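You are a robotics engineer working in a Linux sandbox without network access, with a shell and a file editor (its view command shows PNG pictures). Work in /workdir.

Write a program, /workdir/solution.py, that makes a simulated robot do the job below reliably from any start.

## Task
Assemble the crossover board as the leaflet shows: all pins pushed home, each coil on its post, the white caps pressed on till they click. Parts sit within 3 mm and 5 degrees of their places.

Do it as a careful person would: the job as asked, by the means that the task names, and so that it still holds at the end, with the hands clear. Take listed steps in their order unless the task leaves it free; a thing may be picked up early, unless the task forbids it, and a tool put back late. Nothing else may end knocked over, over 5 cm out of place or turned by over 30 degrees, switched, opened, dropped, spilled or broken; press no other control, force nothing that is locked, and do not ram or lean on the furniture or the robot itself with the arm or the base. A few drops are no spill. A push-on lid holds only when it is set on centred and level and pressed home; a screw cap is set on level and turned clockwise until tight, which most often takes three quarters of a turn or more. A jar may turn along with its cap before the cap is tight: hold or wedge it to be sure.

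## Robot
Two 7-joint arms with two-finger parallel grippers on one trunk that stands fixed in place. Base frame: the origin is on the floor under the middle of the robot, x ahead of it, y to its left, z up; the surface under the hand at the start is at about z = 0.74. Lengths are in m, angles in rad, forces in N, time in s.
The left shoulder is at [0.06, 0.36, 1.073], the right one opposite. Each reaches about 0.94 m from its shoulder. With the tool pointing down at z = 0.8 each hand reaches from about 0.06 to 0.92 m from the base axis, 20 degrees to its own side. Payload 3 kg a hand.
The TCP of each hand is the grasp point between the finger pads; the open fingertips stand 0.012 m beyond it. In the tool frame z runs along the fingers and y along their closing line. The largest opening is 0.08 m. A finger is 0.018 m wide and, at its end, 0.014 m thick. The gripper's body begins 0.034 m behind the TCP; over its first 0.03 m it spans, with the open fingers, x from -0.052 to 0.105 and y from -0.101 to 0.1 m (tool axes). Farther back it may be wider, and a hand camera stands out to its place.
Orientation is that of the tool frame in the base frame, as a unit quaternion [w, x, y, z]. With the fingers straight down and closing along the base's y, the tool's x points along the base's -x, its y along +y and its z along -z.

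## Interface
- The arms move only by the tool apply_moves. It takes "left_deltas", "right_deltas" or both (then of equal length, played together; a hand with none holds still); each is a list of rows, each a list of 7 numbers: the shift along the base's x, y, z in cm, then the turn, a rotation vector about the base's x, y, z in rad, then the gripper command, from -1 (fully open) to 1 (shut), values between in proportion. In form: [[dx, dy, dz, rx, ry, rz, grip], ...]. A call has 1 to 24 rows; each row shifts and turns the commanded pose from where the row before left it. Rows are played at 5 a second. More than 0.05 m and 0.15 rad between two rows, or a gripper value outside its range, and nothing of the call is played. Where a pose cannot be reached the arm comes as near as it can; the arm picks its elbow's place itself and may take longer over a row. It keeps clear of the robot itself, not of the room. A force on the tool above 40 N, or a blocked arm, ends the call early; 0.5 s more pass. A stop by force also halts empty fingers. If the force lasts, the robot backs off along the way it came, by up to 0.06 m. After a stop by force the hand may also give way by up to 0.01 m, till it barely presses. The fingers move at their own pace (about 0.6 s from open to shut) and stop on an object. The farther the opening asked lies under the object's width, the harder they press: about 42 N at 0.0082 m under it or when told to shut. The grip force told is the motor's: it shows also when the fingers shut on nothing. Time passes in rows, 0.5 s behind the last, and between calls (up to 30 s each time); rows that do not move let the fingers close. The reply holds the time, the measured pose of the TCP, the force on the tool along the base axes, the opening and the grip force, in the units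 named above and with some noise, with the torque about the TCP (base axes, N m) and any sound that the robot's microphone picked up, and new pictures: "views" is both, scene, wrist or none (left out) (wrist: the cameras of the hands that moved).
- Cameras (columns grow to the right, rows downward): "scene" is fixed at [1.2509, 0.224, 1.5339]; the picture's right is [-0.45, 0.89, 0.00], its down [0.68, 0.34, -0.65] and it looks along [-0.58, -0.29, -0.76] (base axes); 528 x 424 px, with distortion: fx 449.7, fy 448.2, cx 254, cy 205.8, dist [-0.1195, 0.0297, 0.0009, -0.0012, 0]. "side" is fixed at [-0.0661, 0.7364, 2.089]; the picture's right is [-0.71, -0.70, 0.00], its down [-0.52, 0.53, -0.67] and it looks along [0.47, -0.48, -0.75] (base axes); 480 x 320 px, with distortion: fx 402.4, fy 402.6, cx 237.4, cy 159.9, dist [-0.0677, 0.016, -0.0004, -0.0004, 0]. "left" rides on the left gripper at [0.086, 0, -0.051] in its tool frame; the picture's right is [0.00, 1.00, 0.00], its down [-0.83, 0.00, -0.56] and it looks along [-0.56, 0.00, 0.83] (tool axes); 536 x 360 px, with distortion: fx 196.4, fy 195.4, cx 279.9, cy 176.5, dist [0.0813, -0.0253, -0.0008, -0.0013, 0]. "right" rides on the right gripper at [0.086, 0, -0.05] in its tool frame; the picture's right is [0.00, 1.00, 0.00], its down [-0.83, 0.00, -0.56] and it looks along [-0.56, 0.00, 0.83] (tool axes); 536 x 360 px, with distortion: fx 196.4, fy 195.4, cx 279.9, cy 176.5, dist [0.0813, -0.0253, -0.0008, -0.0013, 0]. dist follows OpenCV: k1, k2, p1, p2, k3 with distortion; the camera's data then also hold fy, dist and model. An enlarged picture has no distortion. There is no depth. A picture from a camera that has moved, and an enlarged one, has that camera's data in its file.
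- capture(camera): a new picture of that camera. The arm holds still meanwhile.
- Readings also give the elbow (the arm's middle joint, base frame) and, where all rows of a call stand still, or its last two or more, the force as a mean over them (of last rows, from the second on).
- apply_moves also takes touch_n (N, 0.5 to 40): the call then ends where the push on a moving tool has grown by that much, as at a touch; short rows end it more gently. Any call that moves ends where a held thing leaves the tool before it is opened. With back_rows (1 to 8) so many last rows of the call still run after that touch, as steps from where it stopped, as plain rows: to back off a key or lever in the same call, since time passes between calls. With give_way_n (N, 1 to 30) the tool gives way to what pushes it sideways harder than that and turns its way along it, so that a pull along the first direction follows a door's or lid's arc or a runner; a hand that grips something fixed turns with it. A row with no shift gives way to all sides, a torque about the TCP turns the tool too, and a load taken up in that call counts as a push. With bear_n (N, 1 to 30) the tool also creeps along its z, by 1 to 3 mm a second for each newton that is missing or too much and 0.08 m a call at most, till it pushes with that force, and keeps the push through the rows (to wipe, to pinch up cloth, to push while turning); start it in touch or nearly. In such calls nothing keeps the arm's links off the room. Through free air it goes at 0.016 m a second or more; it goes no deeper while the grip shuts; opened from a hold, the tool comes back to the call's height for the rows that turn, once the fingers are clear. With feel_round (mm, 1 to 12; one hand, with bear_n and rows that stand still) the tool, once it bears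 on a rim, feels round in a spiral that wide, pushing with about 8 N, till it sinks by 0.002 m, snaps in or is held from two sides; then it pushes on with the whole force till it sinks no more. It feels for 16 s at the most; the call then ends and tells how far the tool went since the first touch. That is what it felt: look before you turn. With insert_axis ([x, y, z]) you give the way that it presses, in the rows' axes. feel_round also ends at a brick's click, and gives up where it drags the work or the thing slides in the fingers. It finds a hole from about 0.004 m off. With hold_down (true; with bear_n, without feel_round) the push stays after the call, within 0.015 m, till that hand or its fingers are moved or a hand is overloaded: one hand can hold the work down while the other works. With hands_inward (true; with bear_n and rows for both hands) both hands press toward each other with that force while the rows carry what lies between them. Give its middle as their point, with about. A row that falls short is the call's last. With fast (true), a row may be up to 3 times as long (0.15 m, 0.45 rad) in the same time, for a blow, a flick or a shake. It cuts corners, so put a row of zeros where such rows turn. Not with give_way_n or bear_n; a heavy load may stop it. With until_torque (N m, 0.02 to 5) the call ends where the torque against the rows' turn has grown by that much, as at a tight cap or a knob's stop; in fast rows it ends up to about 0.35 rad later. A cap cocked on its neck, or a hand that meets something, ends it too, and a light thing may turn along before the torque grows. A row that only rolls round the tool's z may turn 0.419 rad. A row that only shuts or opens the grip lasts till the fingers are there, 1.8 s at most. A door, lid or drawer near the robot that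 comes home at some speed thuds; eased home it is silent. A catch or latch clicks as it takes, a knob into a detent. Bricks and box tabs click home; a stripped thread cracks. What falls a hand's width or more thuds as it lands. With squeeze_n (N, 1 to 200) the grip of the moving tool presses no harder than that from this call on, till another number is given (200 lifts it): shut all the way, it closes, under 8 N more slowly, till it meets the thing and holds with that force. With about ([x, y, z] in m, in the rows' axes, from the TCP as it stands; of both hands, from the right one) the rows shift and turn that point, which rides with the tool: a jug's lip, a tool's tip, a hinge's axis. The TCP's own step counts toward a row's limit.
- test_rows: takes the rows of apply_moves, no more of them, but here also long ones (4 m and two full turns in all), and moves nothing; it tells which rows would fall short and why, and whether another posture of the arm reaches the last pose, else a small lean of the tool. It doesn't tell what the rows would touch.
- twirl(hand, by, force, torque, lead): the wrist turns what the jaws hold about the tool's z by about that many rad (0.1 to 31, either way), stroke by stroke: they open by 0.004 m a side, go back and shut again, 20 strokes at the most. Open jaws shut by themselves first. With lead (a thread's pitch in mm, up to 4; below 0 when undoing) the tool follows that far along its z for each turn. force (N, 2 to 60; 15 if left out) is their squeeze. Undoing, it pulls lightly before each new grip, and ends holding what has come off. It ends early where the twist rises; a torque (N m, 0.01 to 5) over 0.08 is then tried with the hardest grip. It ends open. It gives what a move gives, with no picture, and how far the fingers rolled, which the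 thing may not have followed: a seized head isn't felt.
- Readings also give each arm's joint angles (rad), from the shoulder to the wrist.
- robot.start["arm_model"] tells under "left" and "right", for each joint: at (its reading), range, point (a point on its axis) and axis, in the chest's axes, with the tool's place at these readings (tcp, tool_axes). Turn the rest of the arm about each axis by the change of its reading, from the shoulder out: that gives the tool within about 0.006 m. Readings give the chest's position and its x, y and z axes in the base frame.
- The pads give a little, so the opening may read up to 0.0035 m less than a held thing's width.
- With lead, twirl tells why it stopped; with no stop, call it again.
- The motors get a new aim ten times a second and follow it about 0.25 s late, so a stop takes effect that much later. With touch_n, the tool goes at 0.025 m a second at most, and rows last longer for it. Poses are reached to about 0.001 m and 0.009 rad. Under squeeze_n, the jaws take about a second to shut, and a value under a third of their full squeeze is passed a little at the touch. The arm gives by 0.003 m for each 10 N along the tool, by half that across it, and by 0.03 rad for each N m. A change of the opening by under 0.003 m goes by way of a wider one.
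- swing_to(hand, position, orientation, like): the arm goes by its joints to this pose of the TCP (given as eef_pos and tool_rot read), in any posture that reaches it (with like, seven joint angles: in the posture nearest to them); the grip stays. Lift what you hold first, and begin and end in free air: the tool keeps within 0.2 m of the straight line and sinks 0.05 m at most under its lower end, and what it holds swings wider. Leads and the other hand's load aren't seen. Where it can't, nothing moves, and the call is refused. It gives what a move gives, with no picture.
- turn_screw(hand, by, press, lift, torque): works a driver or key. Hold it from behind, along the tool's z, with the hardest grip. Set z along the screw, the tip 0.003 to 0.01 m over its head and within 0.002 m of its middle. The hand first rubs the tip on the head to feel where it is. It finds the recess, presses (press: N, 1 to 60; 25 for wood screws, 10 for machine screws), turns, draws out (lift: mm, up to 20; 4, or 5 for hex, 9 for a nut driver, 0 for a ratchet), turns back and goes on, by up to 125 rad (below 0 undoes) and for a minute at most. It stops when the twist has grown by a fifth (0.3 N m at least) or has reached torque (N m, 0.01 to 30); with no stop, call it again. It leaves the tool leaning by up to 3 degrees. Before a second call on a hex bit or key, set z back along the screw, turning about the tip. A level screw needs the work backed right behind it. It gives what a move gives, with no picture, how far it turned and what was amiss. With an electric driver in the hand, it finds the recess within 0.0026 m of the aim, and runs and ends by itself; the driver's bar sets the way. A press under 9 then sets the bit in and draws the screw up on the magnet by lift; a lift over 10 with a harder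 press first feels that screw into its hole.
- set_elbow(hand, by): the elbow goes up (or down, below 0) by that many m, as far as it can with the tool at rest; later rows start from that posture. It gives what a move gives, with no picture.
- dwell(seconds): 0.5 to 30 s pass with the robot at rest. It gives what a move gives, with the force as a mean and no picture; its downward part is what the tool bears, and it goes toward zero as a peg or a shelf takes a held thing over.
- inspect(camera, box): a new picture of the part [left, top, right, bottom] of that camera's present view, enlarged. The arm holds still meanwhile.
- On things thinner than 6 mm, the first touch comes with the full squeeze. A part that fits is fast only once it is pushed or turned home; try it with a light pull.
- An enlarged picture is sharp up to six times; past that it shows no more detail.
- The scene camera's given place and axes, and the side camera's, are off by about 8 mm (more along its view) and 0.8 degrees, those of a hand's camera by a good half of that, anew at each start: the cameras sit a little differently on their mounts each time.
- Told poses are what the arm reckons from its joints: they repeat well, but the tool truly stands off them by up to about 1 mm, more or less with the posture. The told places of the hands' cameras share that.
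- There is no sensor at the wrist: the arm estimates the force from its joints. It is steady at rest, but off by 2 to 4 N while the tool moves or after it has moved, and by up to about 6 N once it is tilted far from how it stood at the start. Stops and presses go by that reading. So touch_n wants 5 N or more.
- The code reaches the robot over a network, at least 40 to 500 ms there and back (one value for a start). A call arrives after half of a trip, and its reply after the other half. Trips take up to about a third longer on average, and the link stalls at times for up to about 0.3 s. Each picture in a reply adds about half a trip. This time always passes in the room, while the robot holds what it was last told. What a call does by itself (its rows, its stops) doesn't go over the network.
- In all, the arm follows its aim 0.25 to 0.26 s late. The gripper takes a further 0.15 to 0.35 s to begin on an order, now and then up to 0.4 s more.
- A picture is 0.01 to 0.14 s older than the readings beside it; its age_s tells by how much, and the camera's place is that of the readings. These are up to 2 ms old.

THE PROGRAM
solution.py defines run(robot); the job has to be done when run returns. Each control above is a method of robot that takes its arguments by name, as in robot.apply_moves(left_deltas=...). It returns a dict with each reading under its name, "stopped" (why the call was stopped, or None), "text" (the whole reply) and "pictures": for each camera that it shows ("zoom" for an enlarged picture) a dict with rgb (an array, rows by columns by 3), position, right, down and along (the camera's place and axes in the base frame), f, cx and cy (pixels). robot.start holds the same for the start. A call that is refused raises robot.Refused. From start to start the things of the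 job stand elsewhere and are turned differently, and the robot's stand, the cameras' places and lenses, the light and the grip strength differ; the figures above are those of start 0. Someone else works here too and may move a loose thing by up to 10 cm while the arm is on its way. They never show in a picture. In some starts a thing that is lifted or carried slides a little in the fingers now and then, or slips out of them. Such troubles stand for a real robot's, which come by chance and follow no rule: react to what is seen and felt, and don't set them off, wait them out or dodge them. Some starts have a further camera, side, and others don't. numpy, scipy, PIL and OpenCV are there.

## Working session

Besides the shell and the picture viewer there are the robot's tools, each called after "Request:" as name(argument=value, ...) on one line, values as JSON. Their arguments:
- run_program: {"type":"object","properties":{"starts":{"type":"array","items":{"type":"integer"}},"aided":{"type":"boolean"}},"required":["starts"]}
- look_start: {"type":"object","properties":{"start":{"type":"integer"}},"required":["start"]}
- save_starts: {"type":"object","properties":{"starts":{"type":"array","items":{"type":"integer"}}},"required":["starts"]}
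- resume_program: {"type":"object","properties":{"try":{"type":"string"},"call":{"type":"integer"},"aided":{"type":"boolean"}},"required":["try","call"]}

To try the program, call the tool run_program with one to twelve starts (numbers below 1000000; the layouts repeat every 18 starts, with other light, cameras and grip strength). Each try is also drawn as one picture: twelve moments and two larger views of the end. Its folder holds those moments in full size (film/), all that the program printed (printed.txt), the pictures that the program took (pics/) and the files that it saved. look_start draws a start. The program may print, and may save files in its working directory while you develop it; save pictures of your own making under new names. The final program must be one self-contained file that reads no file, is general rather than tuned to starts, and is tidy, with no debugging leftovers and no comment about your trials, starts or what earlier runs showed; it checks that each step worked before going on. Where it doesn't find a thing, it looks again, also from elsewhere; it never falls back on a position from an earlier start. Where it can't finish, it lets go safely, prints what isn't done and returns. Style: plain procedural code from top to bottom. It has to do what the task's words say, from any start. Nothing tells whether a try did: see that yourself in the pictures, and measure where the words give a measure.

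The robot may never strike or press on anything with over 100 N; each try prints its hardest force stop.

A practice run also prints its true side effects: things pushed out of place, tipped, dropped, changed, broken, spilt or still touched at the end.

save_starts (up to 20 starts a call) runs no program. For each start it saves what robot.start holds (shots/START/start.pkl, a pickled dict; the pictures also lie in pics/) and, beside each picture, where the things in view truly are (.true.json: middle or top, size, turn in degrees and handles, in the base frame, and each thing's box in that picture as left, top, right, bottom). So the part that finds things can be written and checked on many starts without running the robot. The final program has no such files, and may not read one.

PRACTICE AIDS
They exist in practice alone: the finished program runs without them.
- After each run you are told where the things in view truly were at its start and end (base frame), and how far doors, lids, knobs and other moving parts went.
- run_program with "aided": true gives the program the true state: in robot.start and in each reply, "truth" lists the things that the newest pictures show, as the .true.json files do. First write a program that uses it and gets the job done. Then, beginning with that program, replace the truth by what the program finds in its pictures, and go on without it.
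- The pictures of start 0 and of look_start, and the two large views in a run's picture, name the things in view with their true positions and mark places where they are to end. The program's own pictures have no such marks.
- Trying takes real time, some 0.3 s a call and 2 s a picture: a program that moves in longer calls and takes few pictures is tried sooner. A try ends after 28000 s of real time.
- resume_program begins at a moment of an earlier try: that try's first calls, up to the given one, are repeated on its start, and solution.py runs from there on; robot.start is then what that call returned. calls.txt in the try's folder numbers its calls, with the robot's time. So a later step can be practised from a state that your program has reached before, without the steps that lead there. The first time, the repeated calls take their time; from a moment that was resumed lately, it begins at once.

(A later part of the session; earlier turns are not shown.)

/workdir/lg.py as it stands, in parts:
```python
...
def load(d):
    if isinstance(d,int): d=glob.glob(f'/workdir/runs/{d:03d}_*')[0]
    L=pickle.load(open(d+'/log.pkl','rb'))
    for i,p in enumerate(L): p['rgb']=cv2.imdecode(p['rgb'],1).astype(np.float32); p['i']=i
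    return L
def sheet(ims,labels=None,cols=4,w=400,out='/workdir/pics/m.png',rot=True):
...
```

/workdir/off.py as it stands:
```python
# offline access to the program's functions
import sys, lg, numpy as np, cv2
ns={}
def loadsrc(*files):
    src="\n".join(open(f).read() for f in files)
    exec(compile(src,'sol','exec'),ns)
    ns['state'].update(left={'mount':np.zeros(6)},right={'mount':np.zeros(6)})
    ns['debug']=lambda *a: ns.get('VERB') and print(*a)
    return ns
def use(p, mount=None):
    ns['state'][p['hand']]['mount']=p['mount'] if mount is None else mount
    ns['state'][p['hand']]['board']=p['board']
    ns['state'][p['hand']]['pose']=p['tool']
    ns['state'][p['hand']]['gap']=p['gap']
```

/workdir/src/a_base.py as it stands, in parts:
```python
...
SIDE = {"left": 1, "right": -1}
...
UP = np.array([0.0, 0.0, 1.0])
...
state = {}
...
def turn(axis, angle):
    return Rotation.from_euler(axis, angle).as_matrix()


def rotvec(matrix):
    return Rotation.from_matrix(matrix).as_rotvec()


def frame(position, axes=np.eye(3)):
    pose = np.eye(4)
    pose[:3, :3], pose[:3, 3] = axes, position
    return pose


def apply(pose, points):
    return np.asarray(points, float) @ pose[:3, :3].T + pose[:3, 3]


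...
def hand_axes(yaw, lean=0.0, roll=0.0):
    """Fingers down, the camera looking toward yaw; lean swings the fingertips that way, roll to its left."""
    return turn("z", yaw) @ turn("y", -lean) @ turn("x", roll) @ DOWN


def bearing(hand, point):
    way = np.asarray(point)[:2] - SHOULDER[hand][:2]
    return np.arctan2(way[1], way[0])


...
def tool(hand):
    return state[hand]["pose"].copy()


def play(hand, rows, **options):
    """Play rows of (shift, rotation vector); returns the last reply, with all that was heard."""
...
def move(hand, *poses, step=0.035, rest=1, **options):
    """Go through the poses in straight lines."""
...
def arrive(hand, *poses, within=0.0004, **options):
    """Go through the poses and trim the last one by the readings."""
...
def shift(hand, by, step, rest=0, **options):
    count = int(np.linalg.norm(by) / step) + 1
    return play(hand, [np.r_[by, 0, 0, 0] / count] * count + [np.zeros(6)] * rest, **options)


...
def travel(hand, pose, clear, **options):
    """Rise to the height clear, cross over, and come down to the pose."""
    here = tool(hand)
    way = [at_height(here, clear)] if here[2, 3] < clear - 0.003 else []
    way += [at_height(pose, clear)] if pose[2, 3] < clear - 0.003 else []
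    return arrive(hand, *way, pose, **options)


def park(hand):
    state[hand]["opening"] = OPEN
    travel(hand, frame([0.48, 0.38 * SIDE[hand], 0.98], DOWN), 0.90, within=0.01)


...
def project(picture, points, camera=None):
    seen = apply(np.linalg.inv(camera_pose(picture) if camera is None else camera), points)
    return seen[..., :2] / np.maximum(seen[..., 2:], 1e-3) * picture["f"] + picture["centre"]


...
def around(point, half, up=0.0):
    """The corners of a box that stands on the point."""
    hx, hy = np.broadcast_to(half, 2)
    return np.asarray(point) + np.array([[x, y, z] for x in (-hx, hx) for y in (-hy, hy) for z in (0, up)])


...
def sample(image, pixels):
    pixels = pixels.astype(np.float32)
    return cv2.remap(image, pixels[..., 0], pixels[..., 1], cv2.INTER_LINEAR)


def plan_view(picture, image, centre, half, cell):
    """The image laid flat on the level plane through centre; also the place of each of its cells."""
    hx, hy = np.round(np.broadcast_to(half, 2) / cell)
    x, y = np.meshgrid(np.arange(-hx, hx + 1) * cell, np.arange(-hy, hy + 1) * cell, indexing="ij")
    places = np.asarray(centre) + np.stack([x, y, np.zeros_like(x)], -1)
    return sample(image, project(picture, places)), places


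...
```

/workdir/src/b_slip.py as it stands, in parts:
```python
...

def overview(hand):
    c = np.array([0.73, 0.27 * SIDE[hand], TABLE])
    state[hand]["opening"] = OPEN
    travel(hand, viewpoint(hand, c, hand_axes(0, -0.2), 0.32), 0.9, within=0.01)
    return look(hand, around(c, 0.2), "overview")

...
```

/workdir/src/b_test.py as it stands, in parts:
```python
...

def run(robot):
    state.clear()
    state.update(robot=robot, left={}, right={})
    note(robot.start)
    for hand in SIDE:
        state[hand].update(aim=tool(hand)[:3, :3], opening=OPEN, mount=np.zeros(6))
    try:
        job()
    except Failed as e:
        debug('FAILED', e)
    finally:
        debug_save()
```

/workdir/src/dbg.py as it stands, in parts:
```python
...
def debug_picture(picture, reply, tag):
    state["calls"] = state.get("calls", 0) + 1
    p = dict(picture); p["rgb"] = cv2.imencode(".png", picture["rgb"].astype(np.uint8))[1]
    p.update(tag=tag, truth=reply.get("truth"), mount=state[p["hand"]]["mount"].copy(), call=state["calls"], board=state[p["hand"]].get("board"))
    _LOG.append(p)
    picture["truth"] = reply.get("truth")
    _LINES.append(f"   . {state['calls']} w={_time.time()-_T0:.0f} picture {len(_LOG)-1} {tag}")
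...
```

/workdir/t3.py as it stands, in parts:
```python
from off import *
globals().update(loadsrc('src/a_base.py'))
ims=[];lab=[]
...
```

```bash
cd /workdir && cat >> off.py <<'E'
import glob
SZ={"white resistor": (0.040, 0.011, 0.016), "green resistor": (0.040, 0.011, 0.016), "yellow capacitor": (0.031, 0.015, 0.025),
         "red capacitor": (0.042, 0.022, 0.032), "blue capacitor": (0.022, 0.022, 0.034), "orange connector": (0.040, 0.015, 0.018),
         "large coil": (0.056, 0.056, 0.022), "medium coil": (0.045, 0.045, 0.022), "small coil": (0.034, 0.034, 0.022), "coil cap": (0.02, 0.02, 0.013)}
def tr(p):
    t=p['truth']; return (t['things'] if isinstance(t,dict) else t) or []
def tpose(t):
    return ns['frame']([*t["centre"][:2], t["foot_top_z"][1] - SZ[t["name"]][2]], ns['turn']("z", np.radians(t["yaw"] + 180)))
CAL=['runs/006_start0']+[f'runs/008_start{s}' for s in (5,6,8,9,10,11,12)]
E
cat > t4.py <<'E'
from off import *
globals().update(loadsrc('src/a_base.py'))
import matplotlib; matplotlib.use('Agg')
E
python3 t4.py 2>&1 | tail -1; cat > t4.py <<'E'
from off import *
globals().update(loadsrc('src/a_base.py'))
def hull(name,pose,p,k=1):
    L,W,H=SZ[name]
    if L==W:
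        a=np.linspace(0,2*np.pi,24); v=np.array([[L/2*np.cos(t),L/2*np.sin(t),z] for t in a for z in (0,H)])
    else: v=around([0,0,0],(L/2,W/2),H)
    v=(v-[0,0,H/2])*k+[0,0,H/2]
    m=np.zeros(p['rgb'].shape[:2],np.uint8); cv2.fillConvexPoly(m,cv2.convexHull(project(p,apply(pose,v)).astype(np.int32)),1); return m>0
rows={}
for d in CAL:
    L=lg.load(d); ref={}
    for p in L:
        use(p)
        if p['tag']=='overview' and p['hand'] not in ref:
            c=[0.72,0.3*SIDE[p['hand']],0.74]
            f=plan_view(p,p['rgb'],c,0.16,0.004)[0].reshape(-1,3); f=f[(f[:,2]>f[:,0]*1.1)]
            ref[p['hand']]=np.median(f,0); print(d,p['hand'],ref[p['hand']])
        if p['tag'].startswith(('near','overview')) and p['hand'] in ref:
            im=p['rgb']/ref[p['hand']]*[110,140,165]
            for t in tr(p):
                if t['name'] in SZ and (p['tag']=='overview' or p['tag'].endswith(t['name'])) and t['centre'][2]<0.771 and abs(t['centre'][1])>0.13:
                    m=hull(t['name'],tpose(t),p,0.7)
                    if m.sum()>50:
                        px=im[m]; rows.setdefault(t['name'].replace('large ','').replace('small ','').replace('medium ',''),[]).append(px[np.random.choice(len(px),100)])
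            if p['tag']=='overview':
                f=plan_view(p,im,[0.72,0.3*SIDE[p['hand']],0.74],0.16,0.004)[0].reshape(-1,3); f=f[f[:,2]>f[:,0]*1.1]; rows.setdefault('table',[]).append(f[np.random.choice(len(f),500)])
                for t in tr(p):
                    if t['name']=='kitting block':
                        pts=apply(frame([*t['centre'][:2],0.756],turn('z',np.radians(t['yaw']))),np.array([[x,y,0] for x in np.linspace(-.005,.005,10) for y in np.r_[np.linspace(-.06,-.04,10),np.linspace(-.01,.01,10),np.linspace(.04,.06,10)]]))
                        rows.setdefault('wood',[]).append(sample(im,project(p,pts)[None])[0])
                f=plan_view(p,im,[0.765,0.05*SIDE[p['hand']],0.7533],(0.01,0.04),0.002)[0].reshape(-1,3); rows.setdefault('board',[]).append(f)
        if p['tag'].startswith(('near white','near orange','near yellow')):
            im=p['rgb']/ref[p['hand']]*[110,140,165]; f=im[20:120,100:440].reshape(-1,3); f=f[(f[:,0]>f[:,2]*1.2)]; f=f[(f[:,2]>f[:,0]*0.3)]
            if len(f): rows.setdefault('wood near',[]).append(f[np.random.choice(len(f),100)])
for k,v in rows.items():
    px=np.concatenate(v).astype(np.float32); hsv=cv2.cvtColor(px[None],cv2.COLOR_RGB2HSV)[0]; h=hsv[:,0]; h=np.where(h>300,h-360,h)
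    q=[2,10,50,90,98]
    print(f"{k:18s} H",np.percentile(h,q).round(),'S',np.percentile(hsv[:,1],q).round(2),'V',np.percentile(hsv[:,2],q).round())
E
python3 t4.py
```

```text
ModuleNotFoundError: No module named 'matplotlib'
runs/006_start0 right [119.28174 135.53906 149.375  ]
runs/006_start0 left [141.7168  161.99805 181.25586]
runs/008_start5 left [114.76758 139.97266 158.0625 ]
runs/008_start5 right [ 99.53906 123.10693 136.43555]
runs/008_start6 left [111.50098 141.24316 162.80273]
runs/008_start6 right [135.63086 158.12354 173.70654]
runs/008_start8 left [ 97.875   118.92383 134.95898]
runs/008_start8 right [109.60156 125.86328 138.34863]
runs/008_start9 left [142.33203 171.59961 194.41406]
runs/008_start9 right [142.9961  168.85547 187.08203]
runs/008_start10 left [118.66406 142.01172 158.34375]
runs/008_start11 left [112.291504 139.       159.6875  ]
runs/008_start11 right [ 94.015625 115.68945  131.      ]
runs/008_start12 left [140.45312 164.      180.57715]
runs/008_start12 right [130.8706  153.84375 166.65625]
white resistor     H [ 32. 165. 196. 207. 211.] S [0.02 0.03 0.08 0.13 0.14] V [ 94. 168. 229. 256. 263.]
green resistor     H [ 68. 134. 143. 145. 146.] S [0.28 0.47 0.54 0.56 0.57] V [ 56.  96. 148. 171. 177.]
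red capacitor      H [-2. -0.  2. 11. 14.] S [0.42 0.58 0.7  0.78 0.84] V [ 80.  95. 176. 213. 229.]
yellow capacitor   H [40. 43. 52. 59. 65.] S [0.5  0.59 0.75 0.86 0.91] V [ 91. 116. 195. 247. 261.]
blue capacitor     H [-33. 202. 222. 241. 271.] S [0.11 0.14 0.36 0.69 0.73] V [ 58.  71. 155. 212. 246.]
orange connector   H [ 17.  23.  27. 203. 215.] S [0.06 0.14 0.68 0.81 0.91] V [ 97. 116. 194. 240. 250.]
table              H [205. 206. 207. 209. 210.] S [0.27 0.31 0.33 0.35 0.37] V [ 92. 137. 166. 184. 215.]
wood               H [ 0.  0.  0. 34. 36.] S [0.   0.   0.   0.44 0.47] V [  0.   0.   0. 181. 200.]
board              H [ 19. 147. 157. 180. 187.] S [0.11 0.13 0.25 0.57 0.75] V [ 73.  97. 143. 202. 217.]
wood near          H [29. 30. 33. 36. 37.] S [0.31 0.35 0.4  0.45 0.55] V [ 58. 120. 155. 187. 201.]
coil               H [13. 18. 20. 22. 23.] S [0.52 0.58 0.64 0.71 0.93] V [ 36. 102. 159. 172. 177.]
coil cap           H [108. 133. 179. 193. 198.] S [0.02 0.02 0.06 0.09 0.13] V [101. 146. 212. 224. 235.]
```

```bash
cd /workdir && python3 - <<'E'
import json,glob,numpy as np
for s in range(18):
    T={}
    for f in glob.glob(f'shots/{s}/pics/*.true.json'):
        j=json.load(open(f)); j=j['things'] if isinstance(j,dict) else j
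        for t in j: T.setdefault(t['name'],t)
    l=T.get('leaflet'); 
    print(s, l and (l['centre'],l['size'],l['yaw'],l['tilt']), 'kit',T['kitting block']['centre'][:2],T['kitting block']['yaw'],'red',T['red capacitor']['centre'][:2],'large',T['large coil']['centre'][:2], [k for k in T if 'coil' not in k and 'capac' not in k and 'resis' not in k and k not in('leaflet','kitting block','crossover board','orange connector')])
E
python3 - <<'E'
import pickle,numpy as np
s=pickle.load(open('/workdir/shots/0/start.pkl','rb'))
print(s.keys()); 
for h in ('left','right'):
    m=s['arm_model'][h]; print(h, type(m)); print(m)
E
```

```text
0 None kit [0.795, -0.313] -92.0 red [0.871, -0.278] large [0.831, 0.256] []
1 None kit [0.724, -0.302] -82.0 red [0.793, -0.253] large [0.88, 0.195] []
2 None kit [0.672, -0.306] -112.0 red [0.756, -0.299] large [0.837, 0.192] []
3 None kit [0.689, -0.294] -127.0 red [0.771, -0.309] large [0.812, 0.211] []
4 None kit [0.769, -0.3] -74.0 red [0.83, -0.243] large [0.824, 0.218] []
dict_keys(['stopped', 'text', 'time', 'left_eef_pos', 'left_tool_rot', 'left_contact_force', 'left_moment', 'left_finger_gap', 'left_gripper_force', 'left_joint angles', 'left_elbow', 'right_eef_pos', 'right_tool_rot', 'right_contact_force', 'right_moment', 'right_finger_gap', 'right_gripper_force', 'right_joint angles', 'right_elbow', 'chest position', 'chest axes', 'pictures', 'arm_model'])
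left <class 'dict'>
{'at': [0.19809, -0.06196, 0.08378, 2.15461, 0.00506, 1.04737, 0.28187], 'range': [[-2.86234, 2.86234], [-1.72788, 1.72788], [-2.86234, 2.86234], [0.10472, 3.03687], [-2.86234, 2.86234], [-0.57596, 3.12414], [-3.64774, 2.07694]], 'point': [[0.06, 0.36, 0.0], [0.06, 0.36, 0.0], [0.0408, 0.3638, 0.3154], [0.1199, 0.3409, 0.3205], [0.4793, 0.2375, 0.2005], [0.4793, 0.2375, 0.2005], [0.5641, 0.2133, 0.0936]], 'axis': [[0.0, 0.0, -1.0], [0.1968, 0.9804, 0.0], [0.0607, -0.0122, -0.9981], [0.278, 0.9606, 0.0052], [-0.8334, 0.2385, 0.4986], [0.2756, 0.9613, 0.0008], [-0.0015, -0.0003, 1.0]], 'slides': [False, False, False, False, False, False, False], 'tcp': [0.5642, 0.2134, -0.0064], 'tool_axes': [[-1.0, -0.0027, -0.0015], [-0.0027, 1.0, 0.0003], [0.0015, 0.0003, -1.0]]}
right <class 'dict'>
{'at': [0.04067, -0.04817, -0.00925, 2.20941, -0.00035, 0.97948, 0.03281], 'range': [[-2.86234, 2.86234], [-1.72788, 1.72788], [-2.86234, 2.86234], [0.10472, 3.03687], [-2.86234, 2.86234], [-0.57596, 3.12414], [-3.64774, 2.07694]], 'point': [[0.06, -0.36, 0.0], [0.06, -0.36, 0.0], [0.0448, -0.3606, 0.3156], [0.1271, -0.358, 0.3196], [0.4919, -0.3465, 0.1743], [0.4919, -0.3465, 0.1743], [0.5799, -0.3437, 0.0674]], 'axis': [[0.0, 0.0, 1.0], [-0.0407, 0.9992, 0.0], [-0.0481, -0.002, 0.9988], [-0.0315, 0.9995, 0.0004], [0.8302, 0.0264, -0.5568], [-0.0317, 0.9995, 0.0001], [0.0008, 0.0002, -1.0]], 'slides': [False, False, False, False, False, False, False], 'tcp': [0.58, -0.3436, -0.0326], 'tool_axes': [[-1.0, 0.0011, -0.0008], [0.0011, 1.0, 0.0002], [0.0008, 0.0002, -1.0]]}Traceback (most recent call last):
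  File "<stdin>", line 8, in <module>
KeyError: 'kitting block'
```

```bash
cd /workdir && cat > t5.py <<'E'
import pickle,numpy as np,cv2,lg
ims=[];lab=[]
for s in range(18):
    S=pickle.load(open(f'shots/{s}/start.pkl','rb'))
    x,y=np.meshgrid(np.arange(1.2,0.45,-0.0025),np.arange(0.6,-0.6,-0.0025),indexing='ij')
    P=np.stack([x,y,np.full_like(x,0.74)],-1); out=np.zeros(x.shape+(3,),np.float32)
    for cam in ('left','right'):
        p=S['pictures'][cam]; R=np.array([p['right'],p['down'],p['along']]); c=(P-p['position'])@R.T
        uv=c[...,:2]/c[...,2:]; r2=(uv**2).sum(-1,keepdims=True); d=p['dist']
        px=(uv*(1+d[0]*r2+d[1]*r2*r2)*p['f']+[p['cx'],p['cy']]).astype(np.float32)
        im=cv2.remap(np.asarray(p['rgb'],np.float32),px[...,0],px[...,1],cv2.INTER_LINEAR)
        m=(y>-0.07) if cam=='left' else (y<=-0.07)
        out[m]=im[m]
    for X in (0.9,1.0): out[np.abs(x-X)<0.0013]=(255,0,255)
    ims.append(out);lab.append(s)
lg.sheet(ims,lab,5,380,rot=False)
E
python3 t5.py
```

```text
(no output)
```

View /workdir/pics/m.png

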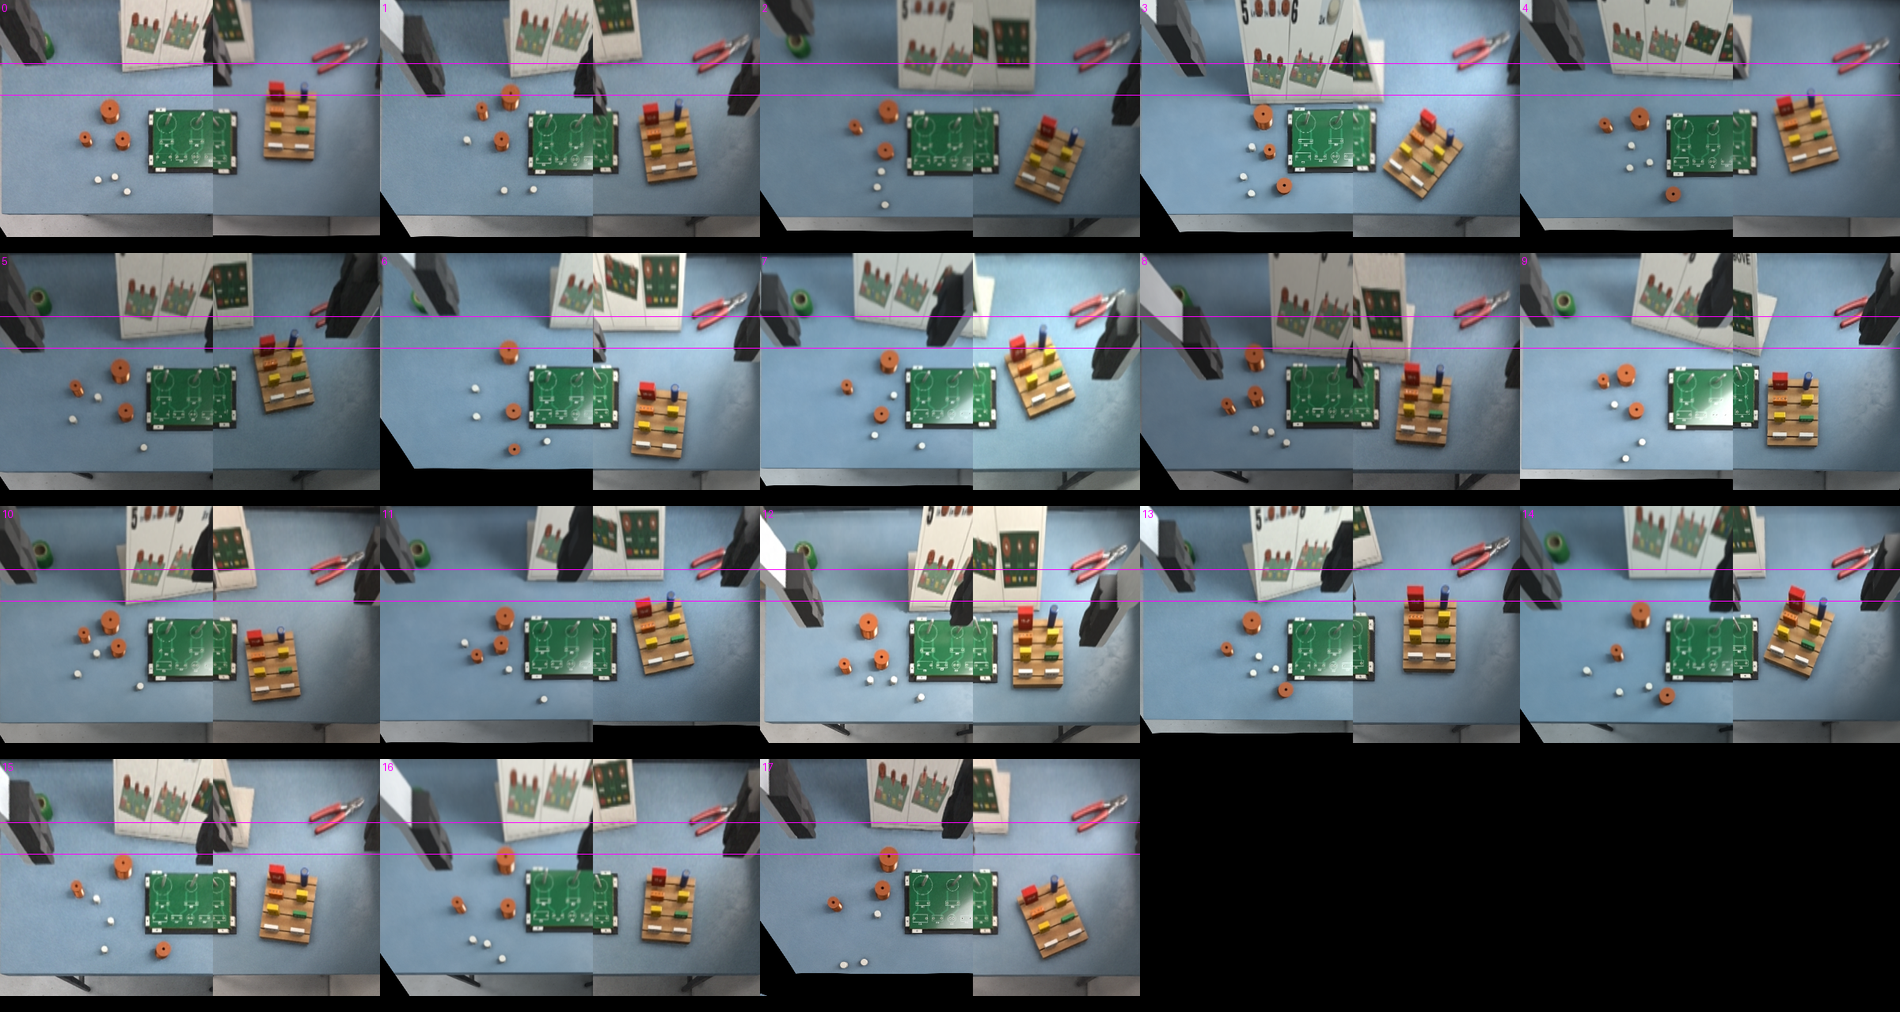

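```bash
cd /workdir && python3 - <<'E'
s=open('src/b_test.py').read()
body='''
def snap(tag, centre):
    sc = state["robot"].start["pictures"]["scene"]
    c = np.array([sc["right"], sc["down"], sc["along"]]) @ (np.array(centre) - sc["position"])
    u, v = c[:2] / c[2] * sc["f"] + [sc["cx"], sc["cy"]]
    r = state["robot"].inspect(camera="scene", box=[int(u - 75), int(v - 60), int(u + 75), int(v + 60)])
    z = r["pictures"]["zoom"]
    axes = Rotation.from_matrix(np.array([z["right"], z["down"], z["along"]]).T).as_matrix()
    debug_picture({"hand": "right", "rgb": np.asarray(z["rgb"], np.float32), "told": frame(z["position"], axes), "f": z["f"], "centre": np.array([z["cx"], z["cy"]]), "tool": tool("right"), "gap": state["right"]["gap"]}, r, tag)

def job():
    park("left")
    hand = "right"
    state[hand]["opening"] = 0.03
    sc = state["robot"].start["pictures"]["scene"]
    P = np.array([0.72, -0.05, 1.0])
    view = P - sc["position"]; view /= np.linalg.norm(view)
    az = np.arctan2(view[1], view[0]) % (2 * np.pi); el = np.arcsin(-view[2])
    for tag, axes in [("side", hand_axes(az - np.pi / 2, 0, -el)), ("side2", hand_axes(az - np.pi / 2, 0, el)), ("cam", hand_axes(az - 0.1, -el)), ("back", hand_axes(az - np.pi, el))]:
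        move(hand, frame(P, hand_axes(1.5)), frame(P, axes), rest=3)
        snap(tag, P - 0.04 * axes[:, 2])
    move(hand, frame(P, hand_axes(1.0)))
    spot = np.array([0.61, -0.47, 0.74])
    for yaw, leans in [(-1.0, [20, 30, 38, 45]), (np.pi / 2, [-40, -46, -52, -58])]:
        for lean in leans:
            pose = frame(spot + 0.06 * UP, hand_axes(yaw, np.radians(lean)))
            ok = travel(hand, pose, 0.88, within=0.002)
            r = shift(hand, -0.06 * UP, 0.003, touch_n=6)
            print(lean, ok, "tcp over table", round((tool(hand)[2, 3] - 0.74) * 1000, 1), "tip", round(12 * np.cos(np.radians(lean)) + 9 * abs(np.sin(np.radians(lean))), 1), (r["stopped"] or "")[:60], np.round(r["right_joint angles"], 2))
            shift(hand, 0.04 * UP, 0.02)
    P = np.array([0.60, -0.05, 0.80])
    b = bearing(hand, P)
    travel(hand, frame(P + 0.08 * UP, hand_axes(b + 1.5)), 0.88)
    ok = arrive(hand, frame(P + 0.05 * UP, hand_axes(b + np.pi - 0.4)), frame(P, hand_axes(b + np.pi - 0.4, np.radians(-52))))
    r = play(hand, [np.zeros(6)]); print("pick pose", ok, np.round(r["right_joint angles"], 2), np.round(rotvec(tool(hand)[:3, :3] @ state[hand]["aim"].T), 3))
    ok = arrive(hand, frame(P + 0.08 * UP, hand_axes(b + np.pi - 0.4, -0.9)), frame([0.62, -0.2, 0.9], hand_axes(1.5)), frame([0.65, -0.3, 0.88], hand_axes(0, np.radians(38))))
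    r = play(hand, [np.zeros(6)]); print("place pose", ok, np.round(r["right_joint angles"], 2), np.round(rotvec(tool(hand)[:3, :3] @ state[hand]["aim"].T), 3))

'''
open('src/b_hand.py','w').write(body+s[s.index('def run(robot)'):])
E
cat src/a_base.py src/dbg.py src/b_hand.py > solution.py; python3 -c "import solution"
```

```text
(no output)
```

Request:
run_program(starts=[0], aided=true)

```text
start 0: the program ran to its end; ended at 119 s after 51 calls; force stops 0; side effects: none; picture: runs/010_start0/film.png
truly, at the start (base frame, m): large coil middle [0.831, 0.256, 0.751], turned -77.0 degrees; small coil middle [0.746, 0.33, 0.751], turned -83.0 degrees; medium coil middle [0.741, 0.218, 0.751], turned -68.0 degrees; white resistor middle [0.721, -0.272, 0.76], turned -92.0 degrees; green resistor middle [0.768, -0.35, 0.76], turned -92.0 degrees; white resistor middle [0.718, -0.348, 0.76], turned -92.0 degrees; red capacitor middle [0.871, -0.278, 0.768], turned -92.0 degrees; yellow capacitor middle [0.771, -0.274, 0.765], turned -92.0 degrees; blue capacitor middle [0.868, -0.354, 0.769], turned -92.0 degrees; yellow capacitor middle [0.818, -0.352, 0.765], turned -92.0 degrees; orange connector middle [0.821, -0.276, 0.761], turned -92.0 degrees; coil cap middle [0.587, 0.205, 0.746], turned -94.0 degrees; coil cap middle [0.632, 0.242, 0.746], turned -91.0 degrees; coil cap middle [0.623, 0.294, 0.746], turned -69.0 degrees; kitting block middle [0.795, -0.313, 0.748], turned -92.0 degrees; crossover board middle [0.745, -0.005, 0.764], turned -90.0 degrees
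truly, at the end (base frame, m): large coil middle [0.831, 0.256, 0.751], turned -77.0 degrees; small coil middle [0.746, 0.33, 0.751], turned -83.0 degrees; medium coil middle [0.741, 0.218, 0.751], turned -68.0 degrees; white resistor middle [0.721, -0.272, 0.76], turned -92.0 degrees; green resistor middle [0.768, -0.35, 0.76], turned -92.0 degrees; white resistor middle [0.718, -0.348, 0.76], turned -92.0 degrees; red capacitor middle [0.871, -0.278, 0.768], turned -92.0 degrees; yellow capacitor middle [0.771, -0.274, 0.765], turned -92.0 degrees; blue capacitor middle [0.868, -0.354, 0.769], turned -92.0 degrees; yellow capacitor middle [0.818, -0.352, 0.765], turned -92.0 degrees; orange connector middle [0.821, -0.276, 0.761], turned -92.0 degrees; coil cap middle [0.587, 0.205, 0.746], turned -94.0 degrees; coil cap middle [0.632, 0.242, 0.746], turned -91.0 degrees; coil cap middle [0.623, 0.294, 0.746], turned -69.0 degrees; kitting block middle [0.795, -0.313, 0.748], turned -92.0 degrees; crossover board middle [0.745, -0.005, 0.764], turned -90.0 degrees
20 True tcp over table 14.9 tip 14.4 stopped in row 18 (right hand): the force on the tool change [ 0.29  0.67 -0.44  2.26 -0.18  0.06  1.14]
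30 True tcp over table 15.3 tip 14.9 stopped in row 18 (right hand): the force on the tool change [ 0.57  0.8  -0.71  2.29 -0.39 -0.08  1.48]
38 True tcp over table 19.7 tip 15.0 stopped in row 15 (right hand): the force on the tool change [ 0.77  0.94 -0.89  2.3  -0.44 -0.15  1.67]
45 True tcp over table 32.5 tip 14.8 stopped in row 11 (right hand): the force on the tool change [ 0.93  1.06 -1.    2.34 -0.35 -0.18  1.72]
-40 True tcp over table 15.4 tip 15.0 stopped in row 18 (right hand): the force on the tool change [ 0.4   0.73 -0.47  2.08 -0.79  0.56 -0.84]
-46 True tcp over table 15.1 tip 14.8 stopped in row 18 (right hand): the force on the tool change [ 0.42  0.75 -0.47  2.05 -0.88  0.65 -0.74]
-52 True tcp over table 14.9 tip 14.5 stopped in row 18 (right hand): the force on the tool change [ 0.45  0.78 -0.46  2.02 -0.94  0.75 -0.66]
-58 True tcp over table 20.3 tip 14.0 stopped in row 16 (right hand): the force on the tool change [ 0.47  0.8  -0.45  2.   -0.99  0.85 -0.6 ]
pick pose True [ 1.55  1.22 -1.04  2.24 -0.26 -0.58 -1.73] [-0.004  0.001  0.006]
place pose True [ 0.73  0.5  -0.49  2.06  2.25  0.   -1.89] [-0.003 -0.001  0.003]
```

```bash
cd /workdir && cat > t6.py <<'E'
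from off import *
globals().update(loadsrc('src/a_base.py'))
L=lg.load('runs/010_start0'); ims=[]
for p in L:
    use(p,np.zeros(6)); T=p['tool']
    # view laid on the tool's x-z or y-z plane, 0.4 mm per pixel, grid every 10 mm
    a,z=np.meshgrid(np.arange(-0.12,0.12,0.0004),np.arange(-0.15,0.03,0.0004))
    P=np.stack([a,0*a,z],-1) if p['tag'].startswith('side') else np.stack([0*a,a,z],-1)
    im=sample(p['rgb'],project(p,apply(T,P)))
    im[::25,:]*=0.75; im[:,::25]*=0.75; im[375,:]=(255,0,255); im[:,300]=(255,0,255)
    ims.append(im)
from PIL import Image
Image.fromarray(np.vstack([np.hstack(ims[:2]),np.hstack(ims[2:4])]).clip(0,255).astype(np.uint8)).save('pics/m.png')
E
python3 t6.py
```

```text
(no output)
```

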